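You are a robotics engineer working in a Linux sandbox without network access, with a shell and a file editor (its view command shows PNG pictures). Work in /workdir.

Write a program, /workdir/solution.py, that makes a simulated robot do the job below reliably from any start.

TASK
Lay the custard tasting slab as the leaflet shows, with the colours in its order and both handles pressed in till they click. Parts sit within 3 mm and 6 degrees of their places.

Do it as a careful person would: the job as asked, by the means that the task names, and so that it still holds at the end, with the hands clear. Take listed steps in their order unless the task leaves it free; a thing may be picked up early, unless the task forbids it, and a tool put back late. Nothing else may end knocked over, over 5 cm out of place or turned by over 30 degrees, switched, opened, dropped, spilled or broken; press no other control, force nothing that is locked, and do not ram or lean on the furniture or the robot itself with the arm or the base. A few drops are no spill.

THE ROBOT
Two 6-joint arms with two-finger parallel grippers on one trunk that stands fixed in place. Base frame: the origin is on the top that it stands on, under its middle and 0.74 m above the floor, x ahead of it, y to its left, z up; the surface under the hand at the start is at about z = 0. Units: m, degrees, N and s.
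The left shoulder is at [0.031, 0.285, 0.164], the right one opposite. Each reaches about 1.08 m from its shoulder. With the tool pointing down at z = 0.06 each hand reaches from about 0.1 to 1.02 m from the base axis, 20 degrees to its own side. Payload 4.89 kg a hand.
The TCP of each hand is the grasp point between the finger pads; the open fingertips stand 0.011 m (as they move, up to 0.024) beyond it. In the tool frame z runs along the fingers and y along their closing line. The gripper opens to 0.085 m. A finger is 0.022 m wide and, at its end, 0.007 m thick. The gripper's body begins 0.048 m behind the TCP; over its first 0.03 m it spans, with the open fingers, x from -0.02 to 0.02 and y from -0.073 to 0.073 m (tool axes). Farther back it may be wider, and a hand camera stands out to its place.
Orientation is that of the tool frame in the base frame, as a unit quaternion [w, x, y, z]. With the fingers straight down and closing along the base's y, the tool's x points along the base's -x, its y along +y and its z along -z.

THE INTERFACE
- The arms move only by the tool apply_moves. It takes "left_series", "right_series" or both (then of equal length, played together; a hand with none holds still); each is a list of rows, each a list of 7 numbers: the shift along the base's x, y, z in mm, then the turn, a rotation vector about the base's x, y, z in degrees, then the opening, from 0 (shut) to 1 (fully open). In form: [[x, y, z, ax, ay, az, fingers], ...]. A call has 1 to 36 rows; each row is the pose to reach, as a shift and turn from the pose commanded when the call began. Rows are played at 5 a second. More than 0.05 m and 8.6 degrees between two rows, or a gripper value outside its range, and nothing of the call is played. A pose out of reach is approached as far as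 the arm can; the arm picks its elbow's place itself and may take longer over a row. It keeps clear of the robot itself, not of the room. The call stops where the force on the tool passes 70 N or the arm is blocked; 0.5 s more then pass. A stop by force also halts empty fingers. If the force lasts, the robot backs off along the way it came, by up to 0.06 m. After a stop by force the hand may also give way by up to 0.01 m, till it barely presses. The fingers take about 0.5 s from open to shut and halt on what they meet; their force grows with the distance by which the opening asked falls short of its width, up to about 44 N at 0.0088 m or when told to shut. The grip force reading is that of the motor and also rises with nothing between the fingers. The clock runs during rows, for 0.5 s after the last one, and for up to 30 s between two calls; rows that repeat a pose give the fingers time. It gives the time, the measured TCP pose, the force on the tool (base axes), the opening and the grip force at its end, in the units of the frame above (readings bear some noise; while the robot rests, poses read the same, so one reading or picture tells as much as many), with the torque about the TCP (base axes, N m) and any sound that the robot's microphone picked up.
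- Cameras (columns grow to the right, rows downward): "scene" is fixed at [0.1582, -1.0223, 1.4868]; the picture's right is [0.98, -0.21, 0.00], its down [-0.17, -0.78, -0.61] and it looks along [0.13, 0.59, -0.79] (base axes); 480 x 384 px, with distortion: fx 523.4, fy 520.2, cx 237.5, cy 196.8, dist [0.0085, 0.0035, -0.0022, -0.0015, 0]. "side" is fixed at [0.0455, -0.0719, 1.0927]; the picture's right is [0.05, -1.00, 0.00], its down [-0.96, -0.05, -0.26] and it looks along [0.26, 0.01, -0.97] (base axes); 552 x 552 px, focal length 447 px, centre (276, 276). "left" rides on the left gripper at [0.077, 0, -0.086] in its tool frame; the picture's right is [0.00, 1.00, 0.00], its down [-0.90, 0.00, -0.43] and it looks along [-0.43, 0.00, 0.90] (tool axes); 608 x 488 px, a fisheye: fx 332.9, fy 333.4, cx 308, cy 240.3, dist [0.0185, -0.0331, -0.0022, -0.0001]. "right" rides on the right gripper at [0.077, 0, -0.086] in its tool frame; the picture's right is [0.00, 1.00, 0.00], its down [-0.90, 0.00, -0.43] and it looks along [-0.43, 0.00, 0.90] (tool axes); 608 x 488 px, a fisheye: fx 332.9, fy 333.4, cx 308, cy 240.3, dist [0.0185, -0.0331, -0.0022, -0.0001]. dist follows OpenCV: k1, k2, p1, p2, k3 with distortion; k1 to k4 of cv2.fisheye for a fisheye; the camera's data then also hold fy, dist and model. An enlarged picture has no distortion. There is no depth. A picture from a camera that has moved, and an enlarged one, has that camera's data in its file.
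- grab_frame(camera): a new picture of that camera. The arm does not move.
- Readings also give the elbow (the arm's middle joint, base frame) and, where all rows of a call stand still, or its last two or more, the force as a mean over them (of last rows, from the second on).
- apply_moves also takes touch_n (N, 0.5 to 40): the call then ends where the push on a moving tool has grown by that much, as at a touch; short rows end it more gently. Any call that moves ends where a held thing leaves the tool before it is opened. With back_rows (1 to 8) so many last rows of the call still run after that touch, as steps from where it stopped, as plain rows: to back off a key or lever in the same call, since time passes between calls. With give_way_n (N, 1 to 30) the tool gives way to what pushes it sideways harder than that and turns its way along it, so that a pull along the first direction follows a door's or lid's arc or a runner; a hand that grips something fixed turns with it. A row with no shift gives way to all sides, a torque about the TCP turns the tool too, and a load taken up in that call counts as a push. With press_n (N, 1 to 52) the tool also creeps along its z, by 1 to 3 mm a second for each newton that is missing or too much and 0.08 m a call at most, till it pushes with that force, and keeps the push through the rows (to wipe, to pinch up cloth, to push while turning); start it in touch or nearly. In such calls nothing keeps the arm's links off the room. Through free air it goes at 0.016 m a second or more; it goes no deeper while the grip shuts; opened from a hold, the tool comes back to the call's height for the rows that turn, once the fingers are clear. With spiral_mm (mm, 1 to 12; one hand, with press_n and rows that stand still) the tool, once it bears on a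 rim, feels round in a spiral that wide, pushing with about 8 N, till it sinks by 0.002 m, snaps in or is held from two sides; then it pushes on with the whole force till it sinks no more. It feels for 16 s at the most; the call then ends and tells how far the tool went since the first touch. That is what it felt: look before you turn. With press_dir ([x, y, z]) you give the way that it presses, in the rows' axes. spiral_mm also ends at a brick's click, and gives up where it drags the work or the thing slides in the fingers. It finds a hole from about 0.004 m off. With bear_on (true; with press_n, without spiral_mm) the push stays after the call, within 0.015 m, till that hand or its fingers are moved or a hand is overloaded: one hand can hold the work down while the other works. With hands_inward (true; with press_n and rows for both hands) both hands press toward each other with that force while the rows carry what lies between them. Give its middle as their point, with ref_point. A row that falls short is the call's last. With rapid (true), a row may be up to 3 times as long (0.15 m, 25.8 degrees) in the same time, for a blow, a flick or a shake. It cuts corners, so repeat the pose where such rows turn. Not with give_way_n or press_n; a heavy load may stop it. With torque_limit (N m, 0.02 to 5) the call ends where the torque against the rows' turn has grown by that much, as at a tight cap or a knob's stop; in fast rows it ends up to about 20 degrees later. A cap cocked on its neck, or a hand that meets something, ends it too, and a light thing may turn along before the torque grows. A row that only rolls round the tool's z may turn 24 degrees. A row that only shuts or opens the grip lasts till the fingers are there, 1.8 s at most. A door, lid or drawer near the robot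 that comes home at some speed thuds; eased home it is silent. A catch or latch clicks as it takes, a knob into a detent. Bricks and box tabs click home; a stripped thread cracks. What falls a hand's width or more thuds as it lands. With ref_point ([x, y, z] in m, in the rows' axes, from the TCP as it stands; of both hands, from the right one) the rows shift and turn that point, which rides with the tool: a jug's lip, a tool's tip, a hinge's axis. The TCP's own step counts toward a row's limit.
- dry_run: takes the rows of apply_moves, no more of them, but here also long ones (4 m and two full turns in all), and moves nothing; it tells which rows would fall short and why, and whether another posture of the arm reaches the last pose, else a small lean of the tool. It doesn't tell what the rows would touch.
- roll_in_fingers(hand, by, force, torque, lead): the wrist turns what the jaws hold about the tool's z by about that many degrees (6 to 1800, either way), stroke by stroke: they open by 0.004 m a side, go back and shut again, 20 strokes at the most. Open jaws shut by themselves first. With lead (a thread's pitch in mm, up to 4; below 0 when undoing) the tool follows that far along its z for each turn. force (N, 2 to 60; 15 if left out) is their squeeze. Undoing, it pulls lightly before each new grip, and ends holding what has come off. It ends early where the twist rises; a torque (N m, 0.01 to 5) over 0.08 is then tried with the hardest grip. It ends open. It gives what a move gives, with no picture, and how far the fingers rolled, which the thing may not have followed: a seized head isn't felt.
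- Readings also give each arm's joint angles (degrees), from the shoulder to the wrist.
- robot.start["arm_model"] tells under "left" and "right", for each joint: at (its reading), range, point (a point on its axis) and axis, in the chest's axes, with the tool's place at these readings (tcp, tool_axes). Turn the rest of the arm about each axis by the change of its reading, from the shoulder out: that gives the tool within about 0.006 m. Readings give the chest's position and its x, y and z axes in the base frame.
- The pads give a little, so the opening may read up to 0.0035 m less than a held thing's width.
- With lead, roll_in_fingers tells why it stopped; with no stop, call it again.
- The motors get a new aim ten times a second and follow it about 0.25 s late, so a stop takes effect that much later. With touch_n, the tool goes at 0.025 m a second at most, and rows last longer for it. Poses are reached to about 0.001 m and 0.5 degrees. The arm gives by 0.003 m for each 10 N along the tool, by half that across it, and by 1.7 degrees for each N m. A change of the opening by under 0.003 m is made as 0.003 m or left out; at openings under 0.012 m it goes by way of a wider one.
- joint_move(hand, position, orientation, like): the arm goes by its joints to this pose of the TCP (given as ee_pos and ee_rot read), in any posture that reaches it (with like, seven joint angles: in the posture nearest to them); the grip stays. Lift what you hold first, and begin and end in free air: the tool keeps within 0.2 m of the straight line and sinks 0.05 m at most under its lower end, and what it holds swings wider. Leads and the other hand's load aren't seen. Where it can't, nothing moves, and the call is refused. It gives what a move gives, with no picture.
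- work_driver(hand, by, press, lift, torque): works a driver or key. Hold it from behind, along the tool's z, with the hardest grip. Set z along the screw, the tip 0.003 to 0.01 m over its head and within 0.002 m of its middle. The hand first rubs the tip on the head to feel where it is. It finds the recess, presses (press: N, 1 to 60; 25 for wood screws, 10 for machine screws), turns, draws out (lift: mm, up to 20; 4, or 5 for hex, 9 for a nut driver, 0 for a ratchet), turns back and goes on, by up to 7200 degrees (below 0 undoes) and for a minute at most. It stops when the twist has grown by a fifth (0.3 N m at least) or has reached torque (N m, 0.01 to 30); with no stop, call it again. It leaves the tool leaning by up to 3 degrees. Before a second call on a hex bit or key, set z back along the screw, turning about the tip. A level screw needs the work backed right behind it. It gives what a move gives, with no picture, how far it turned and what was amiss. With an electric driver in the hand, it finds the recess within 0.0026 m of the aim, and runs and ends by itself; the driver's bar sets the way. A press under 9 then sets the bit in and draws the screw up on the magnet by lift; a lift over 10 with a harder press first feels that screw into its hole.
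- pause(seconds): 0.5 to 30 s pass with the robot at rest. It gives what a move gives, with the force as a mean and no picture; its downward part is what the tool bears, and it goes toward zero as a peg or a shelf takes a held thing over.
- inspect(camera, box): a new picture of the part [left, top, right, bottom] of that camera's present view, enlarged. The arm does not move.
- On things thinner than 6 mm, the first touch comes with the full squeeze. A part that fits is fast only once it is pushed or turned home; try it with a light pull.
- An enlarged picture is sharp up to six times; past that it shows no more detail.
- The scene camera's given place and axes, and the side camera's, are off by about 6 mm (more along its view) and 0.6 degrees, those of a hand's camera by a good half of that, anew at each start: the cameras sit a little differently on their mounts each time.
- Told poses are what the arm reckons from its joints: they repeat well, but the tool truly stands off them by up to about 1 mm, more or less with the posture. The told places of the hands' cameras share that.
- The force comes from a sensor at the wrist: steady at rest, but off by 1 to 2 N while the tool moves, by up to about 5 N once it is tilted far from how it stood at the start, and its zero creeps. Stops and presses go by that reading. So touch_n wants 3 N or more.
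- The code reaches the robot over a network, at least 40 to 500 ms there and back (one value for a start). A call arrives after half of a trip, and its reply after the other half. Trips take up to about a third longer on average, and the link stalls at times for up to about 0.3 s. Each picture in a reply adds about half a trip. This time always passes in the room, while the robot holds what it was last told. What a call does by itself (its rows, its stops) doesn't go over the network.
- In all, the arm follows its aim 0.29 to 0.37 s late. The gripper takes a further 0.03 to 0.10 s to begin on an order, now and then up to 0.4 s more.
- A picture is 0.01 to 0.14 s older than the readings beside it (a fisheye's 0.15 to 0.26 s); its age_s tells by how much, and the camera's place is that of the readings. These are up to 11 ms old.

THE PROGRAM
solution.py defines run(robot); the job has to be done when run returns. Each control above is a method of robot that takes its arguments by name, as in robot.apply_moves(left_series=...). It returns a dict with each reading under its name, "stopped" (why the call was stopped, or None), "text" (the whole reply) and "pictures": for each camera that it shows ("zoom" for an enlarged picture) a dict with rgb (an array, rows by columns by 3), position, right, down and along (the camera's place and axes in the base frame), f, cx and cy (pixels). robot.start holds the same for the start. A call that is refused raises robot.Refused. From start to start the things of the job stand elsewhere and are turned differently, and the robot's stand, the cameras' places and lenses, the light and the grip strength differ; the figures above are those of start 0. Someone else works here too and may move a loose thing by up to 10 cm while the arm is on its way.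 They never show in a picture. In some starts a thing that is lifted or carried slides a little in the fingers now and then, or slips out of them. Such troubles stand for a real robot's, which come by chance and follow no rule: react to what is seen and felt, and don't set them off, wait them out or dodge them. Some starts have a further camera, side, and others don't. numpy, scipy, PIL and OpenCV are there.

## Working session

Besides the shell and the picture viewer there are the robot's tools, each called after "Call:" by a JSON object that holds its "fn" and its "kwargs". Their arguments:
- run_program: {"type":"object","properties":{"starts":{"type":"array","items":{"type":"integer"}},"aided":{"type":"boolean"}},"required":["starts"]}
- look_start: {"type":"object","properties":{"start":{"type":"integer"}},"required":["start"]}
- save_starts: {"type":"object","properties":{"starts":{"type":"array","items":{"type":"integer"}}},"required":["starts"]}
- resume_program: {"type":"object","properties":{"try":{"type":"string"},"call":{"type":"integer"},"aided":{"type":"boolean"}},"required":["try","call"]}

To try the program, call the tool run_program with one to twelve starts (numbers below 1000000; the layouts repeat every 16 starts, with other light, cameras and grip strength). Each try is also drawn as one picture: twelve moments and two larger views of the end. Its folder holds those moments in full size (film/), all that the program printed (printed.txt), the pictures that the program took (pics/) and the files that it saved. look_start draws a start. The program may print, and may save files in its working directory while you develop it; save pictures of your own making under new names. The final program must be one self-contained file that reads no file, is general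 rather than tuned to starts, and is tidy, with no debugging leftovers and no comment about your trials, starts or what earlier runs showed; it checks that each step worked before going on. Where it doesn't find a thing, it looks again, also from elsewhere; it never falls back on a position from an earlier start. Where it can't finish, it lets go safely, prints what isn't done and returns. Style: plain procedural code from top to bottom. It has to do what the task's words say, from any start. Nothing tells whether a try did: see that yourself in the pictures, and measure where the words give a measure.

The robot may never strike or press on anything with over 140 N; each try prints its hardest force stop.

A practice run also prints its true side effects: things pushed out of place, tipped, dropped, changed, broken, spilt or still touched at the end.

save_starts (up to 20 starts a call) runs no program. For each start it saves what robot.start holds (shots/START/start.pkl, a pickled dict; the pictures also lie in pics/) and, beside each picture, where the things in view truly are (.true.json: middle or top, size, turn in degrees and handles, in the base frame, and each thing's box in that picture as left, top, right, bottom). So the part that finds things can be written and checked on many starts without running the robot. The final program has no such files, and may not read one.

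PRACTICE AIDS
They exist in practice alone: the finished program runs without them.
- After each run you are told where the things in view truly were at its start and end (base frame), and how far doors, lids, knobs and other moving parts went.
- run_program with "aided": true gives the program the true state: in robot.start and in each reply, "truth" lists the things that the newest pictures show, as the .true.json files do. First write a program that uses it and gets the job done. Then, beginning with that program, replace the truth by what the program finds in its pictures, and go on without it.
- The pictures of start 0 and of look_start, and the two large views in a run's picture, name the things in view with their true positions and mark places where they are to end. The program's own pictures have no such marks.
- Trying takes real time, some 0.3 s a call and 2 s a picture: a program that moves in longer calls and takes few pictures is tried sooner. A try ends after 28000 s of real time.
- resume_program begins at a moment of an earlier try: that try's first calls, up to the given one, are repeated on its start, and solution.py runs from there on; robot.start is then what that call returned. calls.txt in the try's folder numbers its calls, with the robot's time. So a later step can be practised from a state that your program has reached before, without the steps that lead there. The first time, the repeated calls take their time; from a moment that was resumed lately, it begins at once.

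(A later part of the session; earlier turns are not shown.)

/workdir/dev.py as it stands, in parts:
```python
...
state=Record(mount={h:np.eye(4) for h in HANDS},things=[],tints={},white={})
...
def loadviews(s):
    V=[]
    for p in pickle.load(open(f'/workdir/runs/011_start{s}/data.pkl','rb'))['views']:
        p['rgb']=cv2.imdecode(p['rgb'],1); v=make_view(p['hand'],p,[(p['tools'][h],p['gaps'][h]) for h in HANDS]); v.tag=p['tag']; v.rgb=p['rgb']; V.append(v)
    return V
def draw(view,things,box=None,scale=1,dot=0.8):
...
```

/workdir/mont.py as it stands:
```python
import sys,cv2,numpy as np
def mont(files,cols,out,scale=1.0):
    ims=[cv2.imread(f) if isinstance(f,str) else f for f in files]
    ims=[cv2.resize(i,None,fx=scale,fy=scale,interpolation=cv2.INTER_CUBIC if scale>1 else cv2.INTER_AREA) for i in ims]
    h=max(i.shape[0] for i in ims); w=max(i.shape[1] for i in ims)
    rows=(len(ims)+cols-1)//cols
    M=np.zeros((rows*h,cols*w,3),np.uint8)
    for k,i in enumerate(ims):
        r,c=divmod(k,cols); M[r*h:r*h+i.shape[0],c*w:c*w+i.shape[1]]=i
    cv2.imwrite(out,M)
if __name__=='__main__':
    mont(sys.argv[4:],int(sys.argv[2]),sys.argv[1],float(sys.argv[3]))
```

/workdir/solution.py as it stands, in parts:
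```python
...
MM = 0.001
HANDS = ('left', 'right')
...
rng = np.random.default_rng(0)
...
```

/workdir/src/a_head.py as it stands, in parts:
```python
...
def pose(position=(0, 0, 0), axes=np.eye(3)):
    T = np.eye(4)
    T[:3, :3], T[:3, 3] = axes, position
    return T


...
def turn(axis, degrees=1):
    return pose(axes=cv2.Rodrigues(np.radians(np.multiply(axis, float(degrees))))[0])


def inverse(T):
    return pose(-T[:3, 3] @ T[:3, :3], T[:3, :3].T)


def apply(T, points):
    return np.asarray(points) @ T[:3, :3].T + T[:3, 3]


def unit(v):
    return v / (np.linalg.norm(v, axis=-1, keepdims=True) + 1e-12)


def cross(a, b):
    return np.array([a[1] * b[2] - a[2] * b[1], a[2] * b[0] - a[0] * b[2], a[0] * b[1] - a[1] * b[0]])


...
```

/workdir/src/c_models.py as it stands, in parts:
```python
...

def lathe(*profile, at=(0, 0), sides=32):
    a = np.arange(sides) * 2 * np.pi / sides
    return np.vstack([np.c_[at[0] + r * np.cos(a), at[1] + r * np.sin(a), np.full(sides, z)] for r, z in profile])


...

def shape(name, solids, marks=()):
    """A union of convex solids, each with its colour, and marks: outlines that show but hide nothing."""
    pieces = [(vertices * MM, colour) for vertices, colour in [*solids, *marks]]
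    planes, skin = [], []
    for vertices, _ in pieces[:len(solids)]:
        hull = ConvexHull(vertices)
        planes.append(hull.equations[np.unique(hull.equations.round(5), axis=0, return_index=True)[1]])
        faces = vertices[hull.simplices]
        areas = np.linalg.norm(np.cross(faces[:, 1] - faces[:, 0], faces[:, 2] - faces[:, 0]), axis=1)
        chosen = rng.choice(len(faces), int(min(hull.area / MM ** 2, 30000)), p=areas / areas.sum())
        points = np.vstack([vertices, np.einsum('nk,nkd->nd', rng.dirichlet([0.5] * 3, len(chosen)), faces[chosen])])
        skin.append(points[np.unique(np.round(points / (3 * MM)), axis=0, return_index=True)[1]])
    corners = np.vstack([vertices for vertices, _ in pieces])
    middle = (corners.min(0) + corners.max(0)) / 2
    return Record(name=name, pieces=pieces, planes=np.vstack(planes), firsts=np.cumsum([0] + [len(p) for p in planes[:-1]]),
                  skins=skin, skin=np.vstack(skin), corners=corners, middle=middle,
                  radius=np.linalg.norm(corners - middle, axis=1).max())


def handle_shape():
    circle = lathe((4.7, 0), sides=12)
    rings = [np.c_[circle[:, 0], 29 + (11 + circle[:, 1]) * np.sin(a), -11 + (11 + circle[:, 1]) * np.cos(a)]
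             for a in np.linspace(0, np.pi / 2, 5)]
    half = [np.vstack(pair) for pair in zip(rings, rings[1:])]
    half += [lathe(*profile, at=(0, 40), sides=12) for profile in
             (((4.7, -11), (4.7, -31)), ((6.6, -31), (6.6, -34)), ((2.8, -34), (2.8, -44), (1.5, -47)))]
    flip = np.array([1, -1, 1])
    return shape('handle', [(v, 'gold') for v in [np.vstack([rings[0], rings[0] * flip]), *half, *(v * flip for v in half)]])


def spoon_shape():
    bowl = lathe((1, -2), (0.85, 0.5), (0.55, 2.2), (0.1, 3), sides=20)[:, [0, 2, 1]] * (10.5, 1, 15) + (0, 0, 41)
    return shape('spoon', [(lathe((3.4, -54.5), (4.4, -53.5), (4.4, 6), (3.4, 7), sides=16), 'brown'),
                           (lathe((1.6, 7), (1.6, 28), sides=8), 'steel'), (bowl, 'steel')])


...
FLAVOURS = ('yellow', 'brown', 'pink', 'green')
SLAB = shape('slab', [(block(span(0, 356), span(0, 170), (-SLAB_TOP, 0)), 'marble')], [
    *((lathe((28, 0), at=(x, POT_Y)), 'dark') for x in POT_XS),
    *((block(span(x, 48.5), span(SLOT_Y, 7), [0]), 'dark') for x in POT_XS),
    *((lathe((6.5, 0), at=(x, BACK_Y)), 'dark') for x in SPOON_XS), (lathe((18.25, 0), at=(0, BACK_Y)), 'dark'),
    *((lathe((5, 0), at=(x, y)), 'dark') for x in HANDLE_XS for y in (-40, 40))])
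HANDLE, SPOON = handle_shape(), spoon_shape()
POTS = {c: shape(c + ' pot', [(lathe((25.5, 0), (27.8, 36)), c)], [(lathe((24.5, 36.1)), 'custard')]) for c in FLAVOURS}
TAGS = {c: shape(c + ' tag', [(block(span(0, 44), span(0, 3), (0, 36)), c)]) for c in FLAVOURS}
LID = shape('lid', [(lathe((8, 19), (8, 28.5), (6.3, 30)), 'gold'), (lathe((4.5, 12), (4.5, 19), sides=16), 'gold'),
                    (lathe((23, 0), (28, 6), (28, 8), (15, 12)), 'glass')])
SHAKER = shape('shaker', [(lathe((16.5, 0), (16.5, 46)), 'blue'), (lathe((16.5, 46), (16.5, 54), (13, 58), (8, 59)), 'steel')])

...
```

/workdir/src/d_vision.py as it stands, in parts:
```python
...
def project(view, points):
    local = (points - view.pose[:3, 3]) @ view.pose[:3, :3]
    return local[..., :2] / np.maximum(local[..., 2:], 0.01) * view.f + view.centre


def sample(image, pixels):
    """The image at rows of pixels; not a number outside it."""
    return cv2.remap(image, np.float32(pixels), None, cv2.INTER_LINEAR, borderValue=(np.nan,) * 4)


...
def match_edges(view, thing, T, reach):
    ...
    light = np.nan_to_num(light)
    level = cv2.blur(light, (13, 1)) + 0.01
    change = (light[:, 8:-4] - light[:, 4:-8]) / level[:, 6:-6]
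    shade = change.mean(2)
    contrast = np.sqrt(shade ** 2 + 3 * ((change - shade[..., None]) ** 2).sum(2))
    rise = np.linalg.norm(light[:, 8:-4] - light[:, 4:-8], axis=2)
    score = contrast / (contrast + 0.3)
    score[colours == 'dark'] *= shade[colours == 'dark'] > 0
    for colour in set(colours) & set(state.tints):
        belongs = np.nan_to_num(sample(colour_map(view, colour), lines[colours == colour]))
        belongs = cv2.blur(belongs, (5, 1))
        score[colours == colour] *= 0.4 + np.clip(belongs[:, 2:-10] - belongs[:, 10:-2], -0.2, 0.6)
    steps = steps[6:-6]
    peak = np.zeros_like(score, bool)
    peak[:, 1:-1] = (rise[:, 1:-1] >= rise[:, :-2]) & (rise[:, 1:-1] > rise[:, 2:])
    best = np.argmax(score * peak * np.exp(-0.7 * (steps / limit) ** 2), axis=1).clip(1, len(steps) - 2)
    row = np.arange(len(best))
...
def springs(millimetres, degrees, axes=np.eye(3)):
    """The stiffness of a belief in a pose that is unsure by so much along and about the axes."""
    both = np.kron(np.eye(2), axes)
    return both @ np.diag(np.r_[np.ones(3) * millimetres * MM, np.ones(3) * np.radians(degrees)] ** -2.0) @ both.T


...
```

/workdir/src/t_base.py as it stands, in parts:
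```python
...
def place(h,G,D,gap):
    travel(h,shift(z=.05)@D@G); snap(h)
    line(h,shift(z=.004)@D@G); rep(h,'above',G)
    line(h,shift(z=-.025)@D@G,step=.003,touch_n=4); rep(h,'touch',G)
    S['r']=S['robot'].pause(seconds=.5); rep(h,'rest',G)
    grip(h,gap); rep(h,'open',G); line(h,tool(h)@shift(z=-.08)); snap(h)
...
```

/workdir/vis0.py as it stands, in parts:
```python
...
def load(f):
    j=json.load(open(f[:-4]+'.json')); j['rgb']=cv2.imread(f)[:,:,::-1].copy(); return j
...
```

View /workdir/v/m.png

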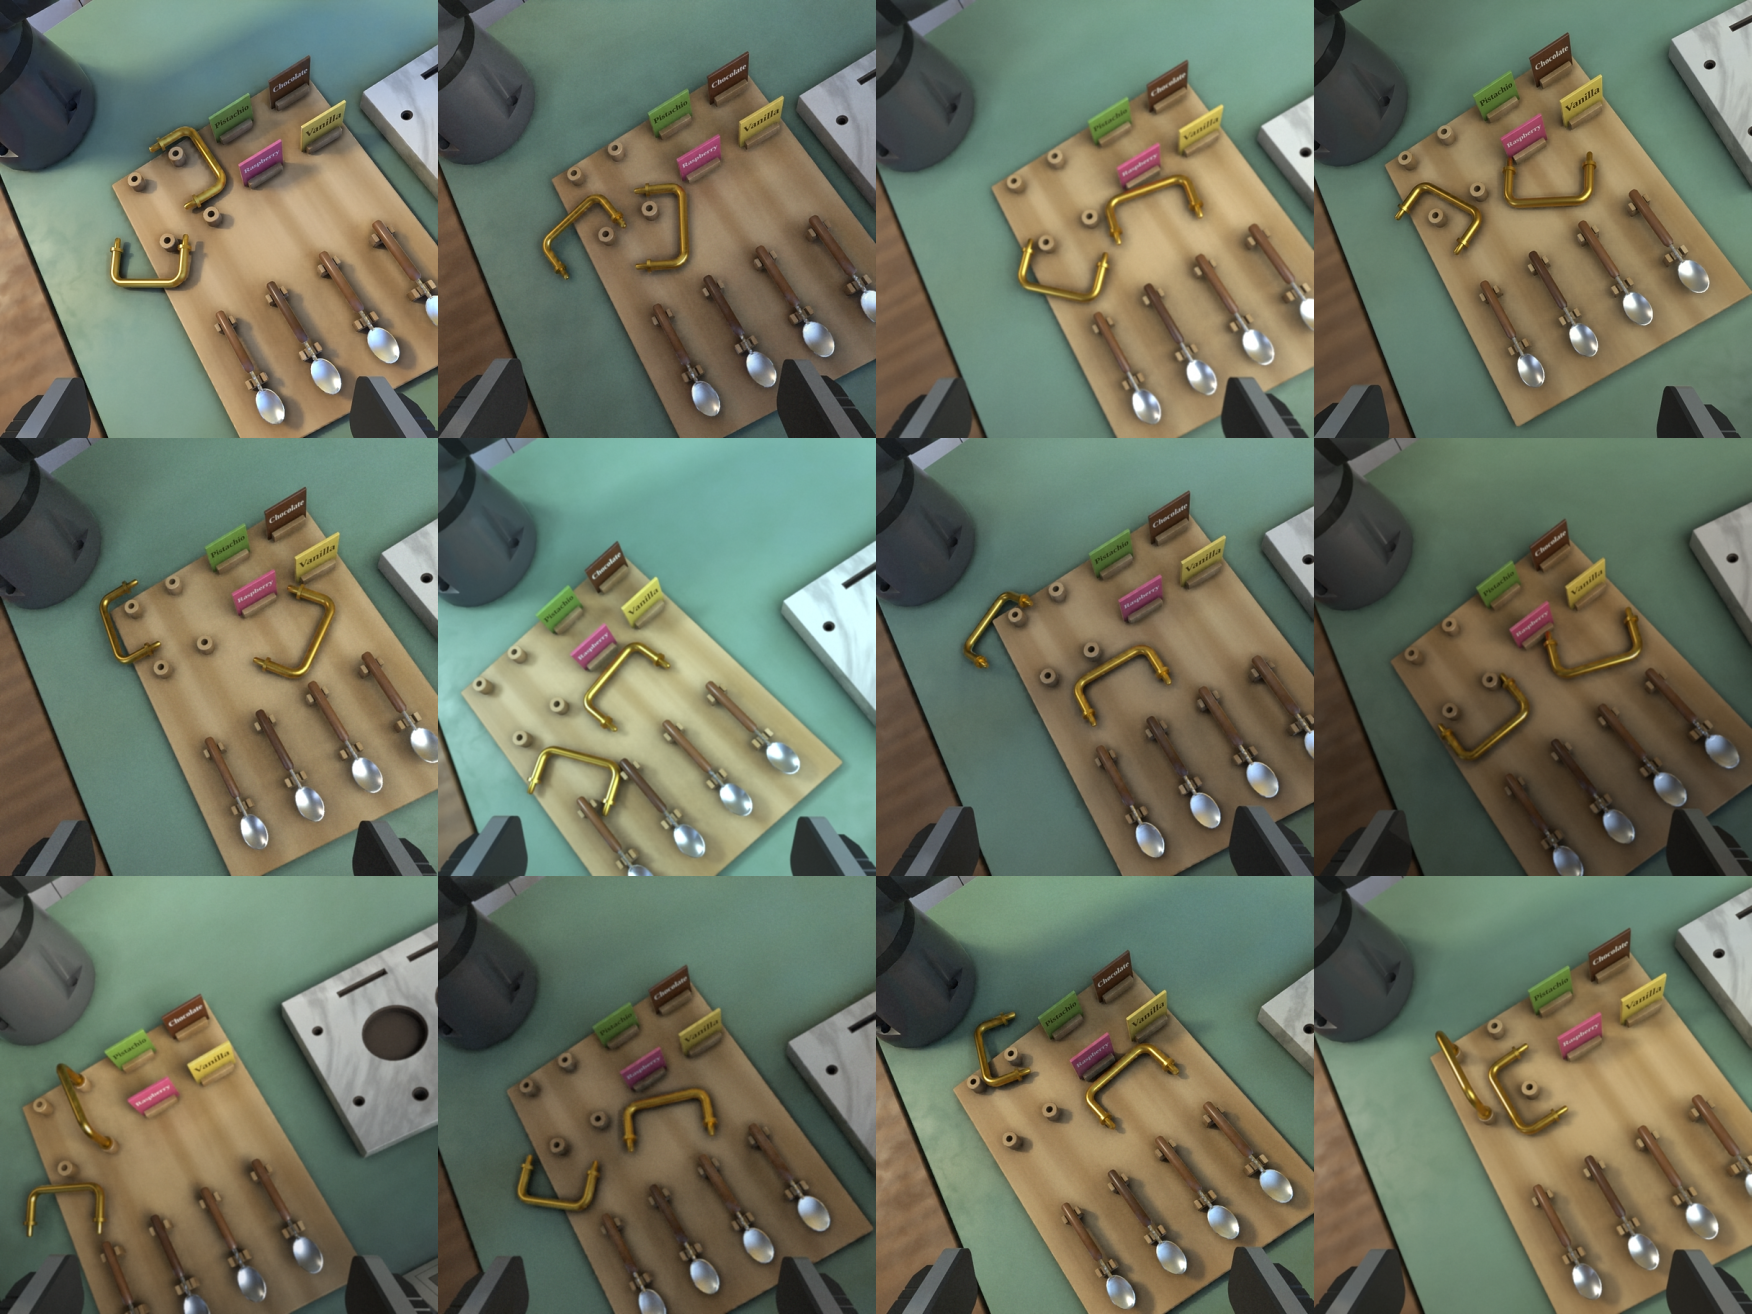

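View /workdir/v/m2.png

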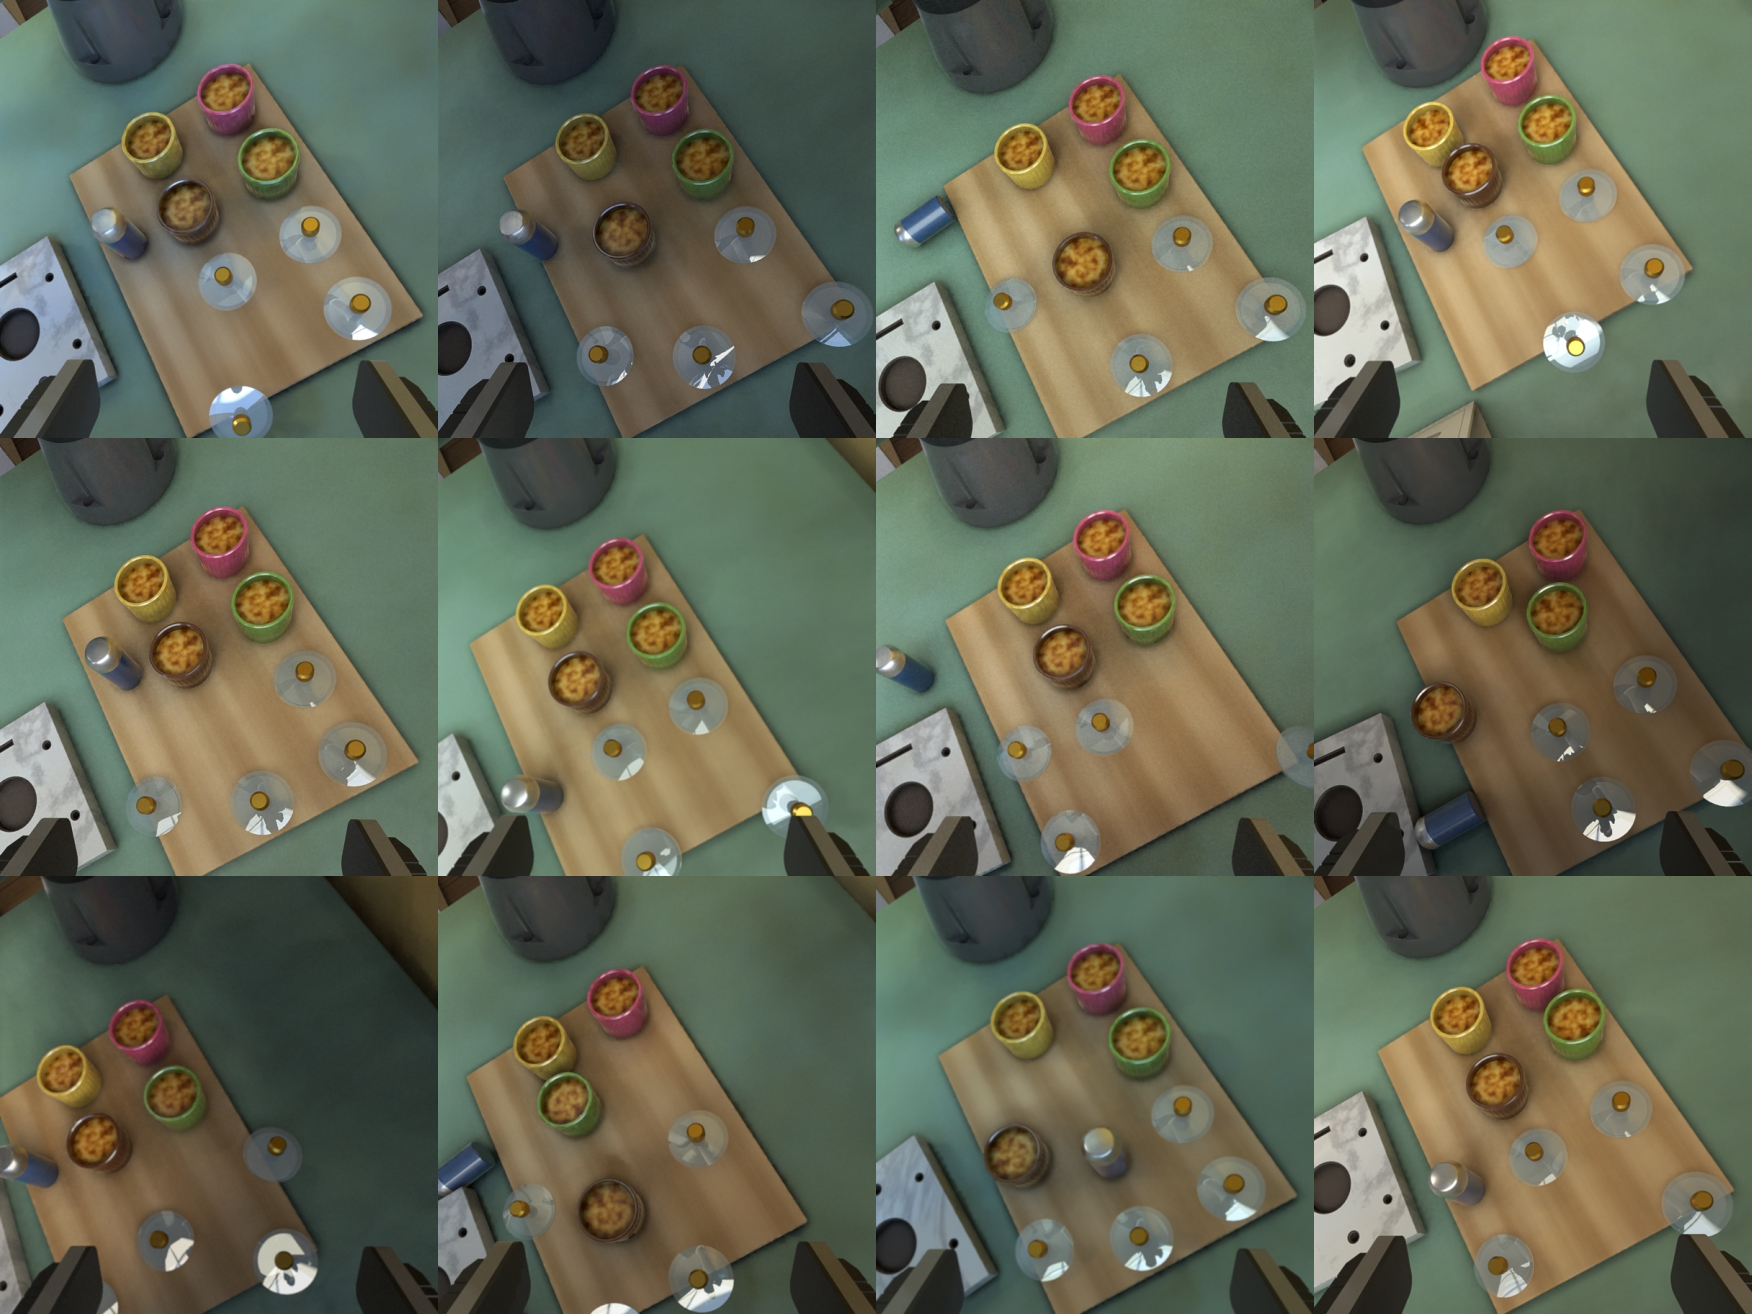

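```bash
cd /workdir && python - <<'EOF'
s=open('src/c_models.py').read()
a=s.index("def shape(name"); b=s.index("def handle_shape")
s=s[:a]+'''def surface(vertices):
    """Points all over a convex solid, and the normals there."""
    hull = ConvexHull(vertices)
    faces = vertices[hull.simplices]
    areas = np.linalg.norm(np.cross(faces[:, 1] - faces[:, 0], faces[:, 2] - faces[:, 0]), axis=1)
    chosen = rng.choice(len(faces), int(hull.area / MM ** 2), p=areas / areas.sum())
    return np.einsum('nk,nkd->nd', rng.dirichlet([1, 1, 1], len(chosen)), faces[chosen]), hull.equations[chosen, :3]


def thinned(points, spacing):
    return points[np.unique(np.round(points / spacing), axis=0, return_index=True)[1]]


def shape(name, solids, marks=(), rests=(np.eye(4),)):
    """A union of convex solids, each with its colour; marks are level patches on them, rests the ways it can lie."""
    pieces = [(vertices * MM, colour) for vertices, colour in [*solids, *marks]]
    planes = [np.unique(ConvexHull(vertices).equations.round(7), axis=0) for vertices, _ in pieces[:len(solids)]]
    points, normals = zip(*(surface(vertices) for vertices, _ in pieces[:len(solids)]))
    skins = [thinned(np.vstack([vertices, some]), 3 * MM) for (vertices, _), some in zip(pieces, points)]
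    colours = np.repeat([colour for _, colour in solids], [len(some) for some in points]).astype(object)
    points, normals = np.vstack(points), np.vstack(normals)
    for vertices, colour in pieces[len(solids):]:
        sides = ConvexHull(vertices[:, :2]).equations
        colours[(np.abs(points[:, 2] - vertices[0, 2]) < MM / 2) & (points[:, :2] @ sides[:, :2].T + sides[:, 2] < 0).all(1)] = colour
    chosen = {colour: rng.choice(np.flatnonzero(colours == colour), 60) for colour in dict.fromkeys(c for _, c in pieces)}
    corners = np.vstack([vertices for vertices, _ in pieces])
    middle = (corners.min(0) + corners.max(0)) / 2
    return Record(name=name, pieces=pieces, planes=np.vstack(planes), firsts=np.cumsum([0] + [len(p) for p in planes[:-1]]),
                  skins=skins, skin=np.vstack(skins), corners=thinned(corners[ConvexHull(corners).vertices], 3 * MM),
                  middle=middle, radius=np.linalg.norm(corners - middle, axis=1).max(), rests=rests,
                  probes={colour: (points[some], normals[some]) for colour, some in chosen.items()})


'''+s[b:]
s=s.replace("""    return shape('handle', [(v, 'gold') for v in [np.vstack([rings[0], rings[0] * flip]), *half, *(v * flip for v in half)]])""",
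"""    solids = [np.vstack([rings[0], rings[0] * flip]), *half, *(v * flip for v in half)]
    return shape('handle', [(v, 'gold') for v in solids], rests=(turn(Y, 90), UPRIGHT))""")
s=s.replace("(bowl, 'steel')])","(bowl, 'steel')],\n                 rests=(turn(X, -90), turn(X, 90), UPRIGHT))")
s=s.replace("def lathe(","UPRIGHT = np.eye(4)\n\n\ndef lathe(").replace("rests=(np.eye(4),)","rests=(UPRIGHT,)")
s=s.replace("""[(lathe((24.5, 36.1)), 'custard')]) for c in FLAVOURS}""","""[(lathe((24.5, 36)), 'custard')],
                 (UPRIGHT, turn(X, 88))) for c in FLAVOURS}""")
s=s.replace("""(0, 36)), c)]) for c in FLAVOURS}""","""(0, 36)), c)], rests=(UPRIGHT, turn(X, 90))) for c in FLAVOURS}""")
s=s.replace("""(15, 12)), 'glass')])""","""(15, 12)), 'glass')], rests=(UPRIGHT, turn(X, 135)))""")
s=s.replace("""SHAKER = shape('shaker', [(lathe((16.5, 0), (16.5, 46)), 'blue'), (lathe((16.5, 46), (16.5, 54), (13, 58), (8, 59)), 'steel')])""",
"""SHAKER = shape('shaker', [(lathe((16.2, 0), (16.2, 47)), 'blue'), (lathe((16.3, 47), (16.3, 55), (12.5, 61)), 'steel')],
               rests=(UPRIGHT, turn(X, 90)))""")
s=s.replace("4.7","4.5")
open('src/c_models.py','w').write(s)
EOF
cat > src/e_search.py <<'EOF'


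# ---------------------------------------------------------------- finding things by their colours
# A tint is the mean and the spread of log(red / green), log(blue / green) and log(green), all against the marble.

TINTS = {'wood': ((0.40, -0.63, -0.85), (0.10, 0.14, 0.5)), 'table': ((-0.48, -0.28, -0.6), (0.11, 0.14, 0.6)),
         'marble': ((0, 0, 0), (0.08, 0.1, 0.45)), 'dark': ((0.2, -0.15, -2.6), (0.17, 0.17, 0.6)),
         'paper': ((0.13, -0.26, -0.6), (0.09, 0.14, 0.45)), 'gold': ((0.5, -1.9, -1.1), (0.25, 0.6, 0.9)),
         'custard': ((0.8, -1.8, -1.1), (0.25, 0.45, 0.6)), 'yellow': ((0.32, -1.45, -0.5), (0.11, 0.35, 0.6)),
         'brown': ((0.72, -0.6, -2.0), (0.2, 0.32, 0.55)), 'pink': ((1.45, 0.4, -1.8), (0.45, 0.3, 0.7)),
         'green': ((-0.35, -1.4, -0.95), (0.2, 0.38, 0.65)), 'blue': ((-0.7, 0.8, -1.9), (0.4, 0.42, 0.7)),
         'steel': ((-0.03, 0.08, -0.4), (0.16, 0.24, 0.9)), 'glass': ((-0.07, -0.09, -0.4), (0.17, 0.16, 0.7))}
LOOK_ALIKE = ({'gold', 'custard'}, {'gold', 'yellow'}, {'marble', 'steel', 'glass'}, {'paper', 'glass'}, {'paper', 'steel'})
UNSEEN = 0.25


def colour_map(view, colour):
    """For each pixel, the chance that it shows the colour."""
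    if colour not in view.maps:
        red, green, blue = cv2.split(np.log(view.light + 0.003) - np.float32(state.white[view.hand]))
        features, likely = (red - green, blue - green, green), {}
        for name, (means, spreads) in TINTS.items():
            off = sum(((feature - mean) / spread) ** 2 for feature, mean, spread in zip(features, means, spreads))
            likely[name] = (1 + off / 8) ** -5.5 * ((3 if name in ('wood', 'table') else 1) / float(np.prod(spreads)))
        for name in TINTS:
            rivals = sum(likely[other] for other in TINTS if other == name or not any({name, other} <= a for a in LOOK_ALIKE))
            view.maps[name] = np.uint8(255 * likely[name] / (rivals + 0.01))
    return view.maps[colour] / np.float32(255)


def colour_clues(view, thing):
    """The maps of the thing's colours, without what other known things explain."""
    explained = np.zeros(view.light.shape[:2], np.uint8)
    for other in state.things:
        if other is not thing and other.pose is not None and other.shape.radius < 0.1:
            for vertices, _ in other.shape.pieces:
                pixels = np.int32(project(view, apply(other.pose, vertices)).clip(-5000, 5000).round())
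                cv2.fillConvexPoly(explained, cv2.convexHull(pixels), 1)
    explained = cv2.dilate(explained, np.ones((3, 3))) > 0
    return {colour: cv2.GaussianBlur(np.where(explained, np.float32(UNSEEN), colour_map(view, colour)), (0, 0), 1.5)
            for colour in thing.shape.probes}


def colour_score(form, views, clues, poses):
    """For each pose, how well the pictures show the shape's colours there."""
    scores = []
    for colour, (points, normals) in form.probes.items():
        found = weight = 0
        for view, maps in zip(views, clues):
            local = np.float32(inverse(view.pose) @ poses)
            axes, origin = local[:, :3, :3], local[:, :3, 3:]
            seen = axes @ np.float32(points.T) + origin
            pixels = (seen[:, :2] / np.maximum(seen[:, 2:], 0.01) * view.f).transpose(0, 2, 1) + view.centre
            facing = np.maximum(0, -unit((origin * axes).sum(1)) @ np.float32(normals.T))
            values = sample(maps[colour], pixels)
            facing = np.where(np.isnan(values), 0.15 * facing, facing)
            found, weight = found + (facing * np.nan_to_num(values, nan=UNSEEN)).sum(1), weight + facing.sum(1)
        scores.append((found + UNSEEN / 2) / (weight + 0.5))
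    return np.sqrt(scores[0] * np.mean(scores, axis=0))


def random_turns(spreads, count):
    return Rotation.from_rotvec(rng.normal(size=(count, 3)) * spreads, degrees=True).as_matrix()


def lowest(form, poses):
    return (poses[:, 2, :3] @ form.corners.T).min(1) + poses[:, 2, 3]


def random_poses(form, view, clue, rest, count):
    """Resting poses that put some point of the shape on some pixel of its main colour."""
    chances = np.float64(clue.ravel() * (clue.ravel() > 0.45)) + 1e-9
    rows, columns = np.unravel_index(rng.choice(clue.size, count, p=chances / chances.sum()), clue.shape)
    rays = np.c_[(np.c_[columns, rows] - view.centre) / view.f, np.ones(count)] @ view.pose[:3, :3].T
    loose, poses = form.radius < 0.1, np.tile(np.eye(4), (count, 1, 1))
    poses[:, :3, :3] = random_turns((0, 0, 999), count) @ random_turns((6 * loose, 6 * loose, 0), count) @ rest[:3, :3]
    points = next(iter(form.probes.values()))[0]
    anchors = np.einsum('nij,nj->ni', poses[:, :3, :3], points[rng.integers(len(points), size=count)])
    heights = anchors[:, 2] - lowest(form, poses) + loose * rng.choice([0, 9, 9, 14, 20], count) * MM
    poses[:, :3, 3] = view.pose[:3, 3] + rays * ((heights - view.pose[2, 3]) / np.minimum(rays[:, 2], -0.1))[:, None] - anchors
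    return poses


def best_distinct(form, poses, scores, count, spacing):
    """The indices of the best poses, of which no two put the shape in nearly the same place."""
    order = np.argsort(-scores)
    marks = poses[order, :3] @ np.c_[[form.middle, form.corners[0] if form.radius > 0.04 else form.middle], [1, 1]].T
    chosen = []
    while len(order) and len(chosen) < count:
        chosen.append(order[0])
        apart = np.abs(marks - marks[0]).max((1, 2)) > spacing
        order, marks = order[apart], marks[apart]
    return chosen


def likely_poses(thing, views, count):
    """Up to so many poses, the best first, at which the thing's colours show in the pictures."""
    form, clues = thing.shape, [colour_clues(view, thing) for view in views]
    loose, found = form.radius < 0.1, []

    def score(poses, rest):
        low, middle = lowest(form, poses), poses[:, :3] @ np.append(form.middle, 1)
        penalty = 40 * np.maximum(0, np.abs(low - 0.02) - 0.022) + 0.6 * (1 - poses[:, 2, :3] @ rest[2, :3])
        return colour_score(form, views, clues, poses) - penalty - (np.abs(middle[:, :2] - (0.4, 0)) > (0.32, 0.7)).any(1)

    for rest in form.rests:
        poses = np.vstack([random_poses(form, view, next(iter(maps.values())), rest, 6000 // len(views))
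                           for view, maps in zip(views, clues)])
        poses = poses[best_distinct(form, poses, score(poses, rest), 8 * count, form.radius / 4)]
        for step in np.geomspace(0.12, 0.012, 18):
            trials = np.repeat(poses, 10, axis=0)
            moved = (np.arange(len(trials)) % 10 > 0)[:, None]
            middles = trials[:, :3] @ np.append(form.middle, 1)
            middles += rng.normal(size=middles.shape) * moved * (1, 1, loose) * step * form.radius * 0.7
            trials[:, :3, :3] = random_turns(moved * np.array([loose, loose, 1]) * step * 60, len(trials)) @ trials[:, :3, :3]
            trials[:, :3, 3] = middles - trials[:, :3, :3] @ form.middle
            scores = score(trials, rest).reshape(-1, 10)
            poses = trials[np.arange(len(poses)) * 10 + scores.argmax(1)]
        found.append((poses, scores.max(1)))
    poses, scores = (np.concatenate(column) for column in zip(*found))
    return [(poses[i], scores[i]) for i in best_distinct(form, poses, scores, count, form.radius / 3)], clues
EOF
sed -i 's/set(state.tints)/set(TINTS)/' src/d_vision.py
cat > t7.py <<'EOF'
from dev import *
cal=pickle.load(open('cal.pkl','rb'))
def setup(s):
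    state.mount={h:cal[s,h][0] for h in HANDS}; V=loadviews(s); state.things=[]
    for h in HANDS:
        P=apply(cal[s,h][1],SLAB.probes['marble'][0][SLAB.probes['marble'][1][:,2]>.9])
        L=np.vstack([sample(v.light,project(v,P)[None])[0] for v in V if v.hand==h and v.tag=='slab']); state.white[h]=np.log(np.nanmedian(L,0)+.003)
    return V
PAL={'wood':(90,140,190),'table':(90,110,60),'marble':(255,255,255),'dark':(0,0,0),'paper':(180,200,210),'gold':(0,170,255),'custard':(0,100,255),'yellow':(0,255,255),'brown':(20,40,110),'pink':(255,0,255),'green':(0,255,0),'blue':(255,0,0),'steel':(255,200,150),'glass':(170,170,170)}
def classim(v):
    M=np.array([colour_map(v,c) for c in TINTS]); return (np.array([PAL[c] for c in TINTS])[M.argmax(0)]).astype(np.uint8)
if __name__=='__main__':
    ims=[]
    for s in (33,18,22,25,26,30):
        V=setup(s); t0=time.time(); ims+=[classim(V[5]),classim(V[14])]; print(time.time()-t0)
    mont(ims,4,'v/m.png',.72)
EOF
python t7.py
```

```text
0.11492061614990234
0.0860908031463623
0.08600234985351562
0.08646106719970703
0.10566377639770508
0.08838987350463867
```

View /workdir/v/m.png

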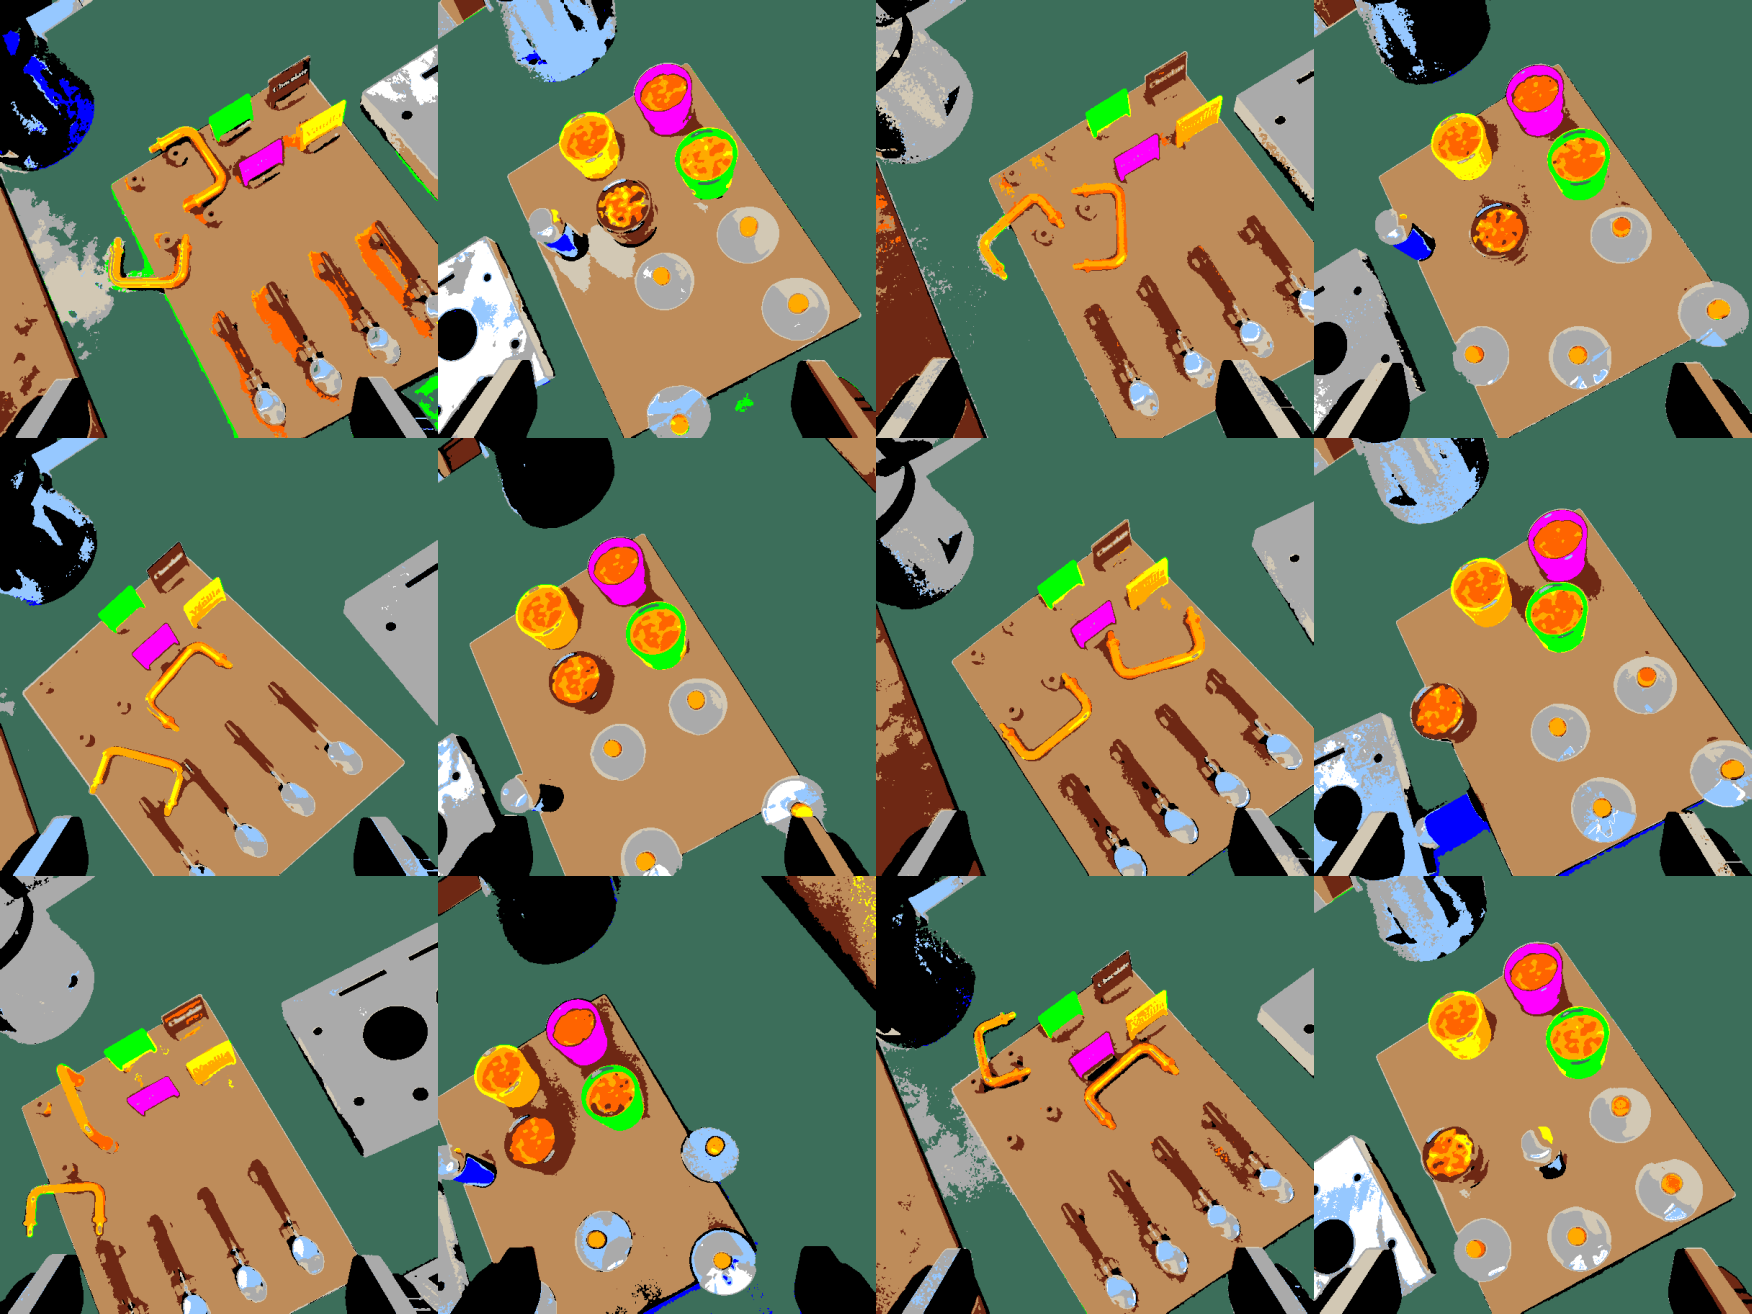

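```bash
cd /workdir && cat > t8.py <<'EOF'
from t7 import *
def cands(shape,views,n):
    t=Record(shape=shape,pose=None); C,clues=likely_poses(t,views,n); out=[]
    for T,sc in C:
        big=shape.radius>.1
        T2,q=fit(t,views,T,springs((20,20,.5),(.1,.1,10)) if big else springs(5,12),(12,8,5,3,2,1.3) if big else (4,3,2,1.3,1,1))
        out.append((T2,q,colour_score(shape,views,clues,T2[None])[0],sc))
    return sorted(out,key=lambda o:-o[1]*o[2])
if __name__=='__main__':
  R={}
  for s in [int(a) for a in sys.argv[1:]] or STARTS:
    V=setup(s); t0=time.time(); line=''
    for h,shapes in (('right',[(BOARDS['right'],1),(HANDLE,2),(SPOON,4)]+[(TAGS[c],1) for c in FLAVOURS]),('left',[(BOARDS['left'],1)]+[(POTS[c],1) for c in FLAVOURS]+[(SHAKER,1),(LID,4)])):
        W=[v for v in V if v.hand==h and v.tag in('board','wide')]
        for sh,n in shapes:
            C=cands(sh,W,n+3); got=[]; rest=[]
            for c in C:
                m=apply(c[0],sh.middle)
                if any(np.linalg.norm(m-apply(g[0],sh.middle))<.015 for g in got): continue
                (got if len(got)<n else rest).append(c)
            state.things+=[Record(shape=sh,pose=g[0],hand=h) for g in got]
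            line+=' %s[%s|%s]'%(sh.name[:2]+sh.name[-1],' '.join('%02d/%02d'%(g[1]*100,g[2]*100) for g in got),' '.join('%02d/%02d'%(g[1]*100,g[2]*100) for g in rest[:1]))
    print(s,'%.0fs'%(time.time()-t0),line,flush=True)
    R[s]=[(t.shape.name,t.hand,t.pose) for t in state.things]
    cv2.imwrite(f'v/r{s}.png',draw(V[4],state.things,dot=.6)); cv2.imwrite(f'v/l{s}.png',draw(V[13],state.things,dot=.6))
  pickle.dump(R,open('found.pkl','wb'))
EOF
python t8.py
```

```text
33 11s  bod[44/50|19/54] hae[63/82 40/80|] spn[70/70 70/70 69/70 69/70|] yeg[86/60|52/53] brg[28/79|16/79] pig[87/74|26/32] grg[07/81|07/82] bod[84/70|15/65] yet[76/75|29/41] brt[55/55|38/42] pit[70/71|30/51] grt[65/73|10/59] shr[39/28|44/25] lid[90/75 88/74 78/76 79/69|]
18 9s  bod[83/51|19/56] hae[44/84 44/82|] spn[64/67 61/66 21/70 20/72|17/72] yeg[74/69|44/47] brg[27/83|27/82] pig[79/73|54/58] grg[65/84|35/46] bod[21/72|17/75] yet[74/76|29/42] brt[70/67|29/47] pit[68/73|32/52] grt[66/78|35/45] shr[48/27|32/24] lid[89/78 87/74 79/73 71/71|]
19 9s  bod[45/57|13/58] hae[46/81 44/74|31/65] spn[55/71 60/64 18/59 12/59|11/59] yeg[71/67|45/55] brg[16/77|16/77] pig[76/73|29/66] grg[74/85|] bod[36/69|19/75] yet[79/75|28/42] brt[62/63|34/47] pit[72/73|32/55] grt[74/74|36/49] shr[44/58|31/50] lid[81/73 79/71 72/67 81/50|]
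20 10s  bod[74/63|15/59] hae[52/75 43/77|31/57] spn[73/71 68/73 67/72 16/59|11/59] yeg[72/76|32/69] brg[22/77|16/75] pig[76/84|] grg[55/75|31/65] bod[73/72|14/74] yet[79/73|31/44] brt[60/71|29/47] pit[73/77|28/64] grt[77/74|29/50] shr[24/33|07/34] lid[90/79 91/77 72/68 74/65|]
21 9s  bod[19/61|17/64] hae[65/73 58/75|] spn[69/73 68/74 65/73 71/62|] yeg[75/66|] brg[43/80|20/80] pig[73/76|63/61] grg[70/88|] bod[46/69|20/68] yet[78/72|36/37] brt[66/69|33/51] pit[71/72|35/53] grt[71/74|33/46] shr[17/34|15/37] lid[80/72 74/65 67/63 81/50|]
22 8s  bod[14/59|12/61] hae[52/75 50/67|] spn[68/71 64/70 65/66 62/66|18/60] yeg[79/74|] brg[17/72|16/71] pig[77/78|59/60] grg[78/90|30/67] bod[75/74|23/68] yet[81/74|17/45] brt[65/66|35/51] pit[78/74|31/53] grt[80/74|28/44] shr[18/34|14/37] lid[82/73 85/70 64/70 65/54|]
23 9s  bod[41/58|17/62] hae[47/81 46/83|] spn[71/73 67/72 62/73 17/71|] yeg[68/72|53/51] brg[27/73|21/73] pig[70/75|61/56] grg[58/85|35/57] bod[33/73|20/78] yet[81/78|31/45] brt[59/68|44/42] pit[71/70|35/53] grt[71/75|24/46] shr[67/41|33/38] lid[85/74 78/74 64/69 47/69|]
25 9s  bod[85/51|14/55] hae[39/79 29/81|30/76] spn[61/70 12/71 11/75 10/72|] yeg[85/80|] brg[16/83|13/83] pig[87/73|36/57] grg[71/89|44/77] bod[19/70|17/71] yet[77/78|29/54] brt[65/72|27/58] pit[70/75|33/54] grt[75/74|30/47] shr[53/72|27/59] lid[89/74 84/73 74/71 67/67|]
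26 8s  bod[16/57|15/59] hae[86/83 49/60|30/60] spn[63/66 43/64 18/67 17/65|] yeg[64/80|31/42] brg[49/74|19/77] pig[50/74|00/39] grg[71/86|32/54] bod[19/68|17/68] yet[76/75|26/46] brt[57/77|28/62] pit[69/77|28/57] grt[74/73|27/47] shr[32/32|27/32] lid[85/60 67/65 61/58 46/57|]
27 8s  bod[19/60|19/58] hae[42/81 35/88|25/59] spn[67/73 59/76 57/74 61/69|] yeg[61/74|] brg[23/81|22/81] pig[56/76|38/59] grg[65/85|33/63] bod[76/80|14/75] yet[76/73|33/43] brt[51/57|37/44] pit[70/75|29/55] grt[72/71|13/49] shr[29/60|21/59] lid[87/72 75/74 67/68 50/68|]
30 8s  bod[20/56|18/56] hae[47/84 47/80|37/58] spn[68/75 67/73 66/73 14/68|] yeg[74/66|] brg[20/73|19/72] pig[77/75|] grg[76/84|19/47] bod[47/68|23/70] yet[76/82|28/47] brt[57/63|35/42] pit[73/72|27/54] grt[71/77|10/50] shr[20/17|14/20] lid[88/73 82/70 74/71 69/66|]
31 8s  bod[16/62|14/63] hae[81/81 50/80|] spn[70/72 65/73 64/73 62/74|09/71] yeg[72/67|] brg[20/86|18/85] pig[65/75|] grg[62/89|] bod[70/74|17/64] yet[71/80|28/47] brt[61/69|30/48] pit[66/75|34/52] grt[70/76|28/49] shr[40/25|25/25] lid[81/75 75/77 80/69 62/72|]
```

```bash
cd /workdir && cat > t9.py <<'EOF'
from t7 import *
R=pickle.load(open('found.pkl','rb')); SH={s.name:s for s in [HANDLE,SPOON,LID,SHAKER,*POTS.values(),*TAGS.values()]}
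def restore(s):
    V=setup(s); state.things=[Record(shape=BOARDS[h] if n=='board' else SH[n],pose=T,hand=h) for n,h,T in R[s]]; return V
if __name__=='__main__':
  ims=[]
  for a in sys.argv[2:]:
    s,k=map(int,a.split(':')); V=restore(s); t=[t for t in state.things if sys.argv[1] in t.shape.name][k]
    for v in [v for v in V if v.hand==t.hand and v.tag in('board','wide')]: ims.append(draw(v,[t],(apply(t.pose,t.shape.middle),min(.2,t.shape.radius*1.15),380)))
  mont(ims,4,'v/m.png')
EOF
python t9.py handle 18:0 25:1 27:1
```

```text
(no output)
```

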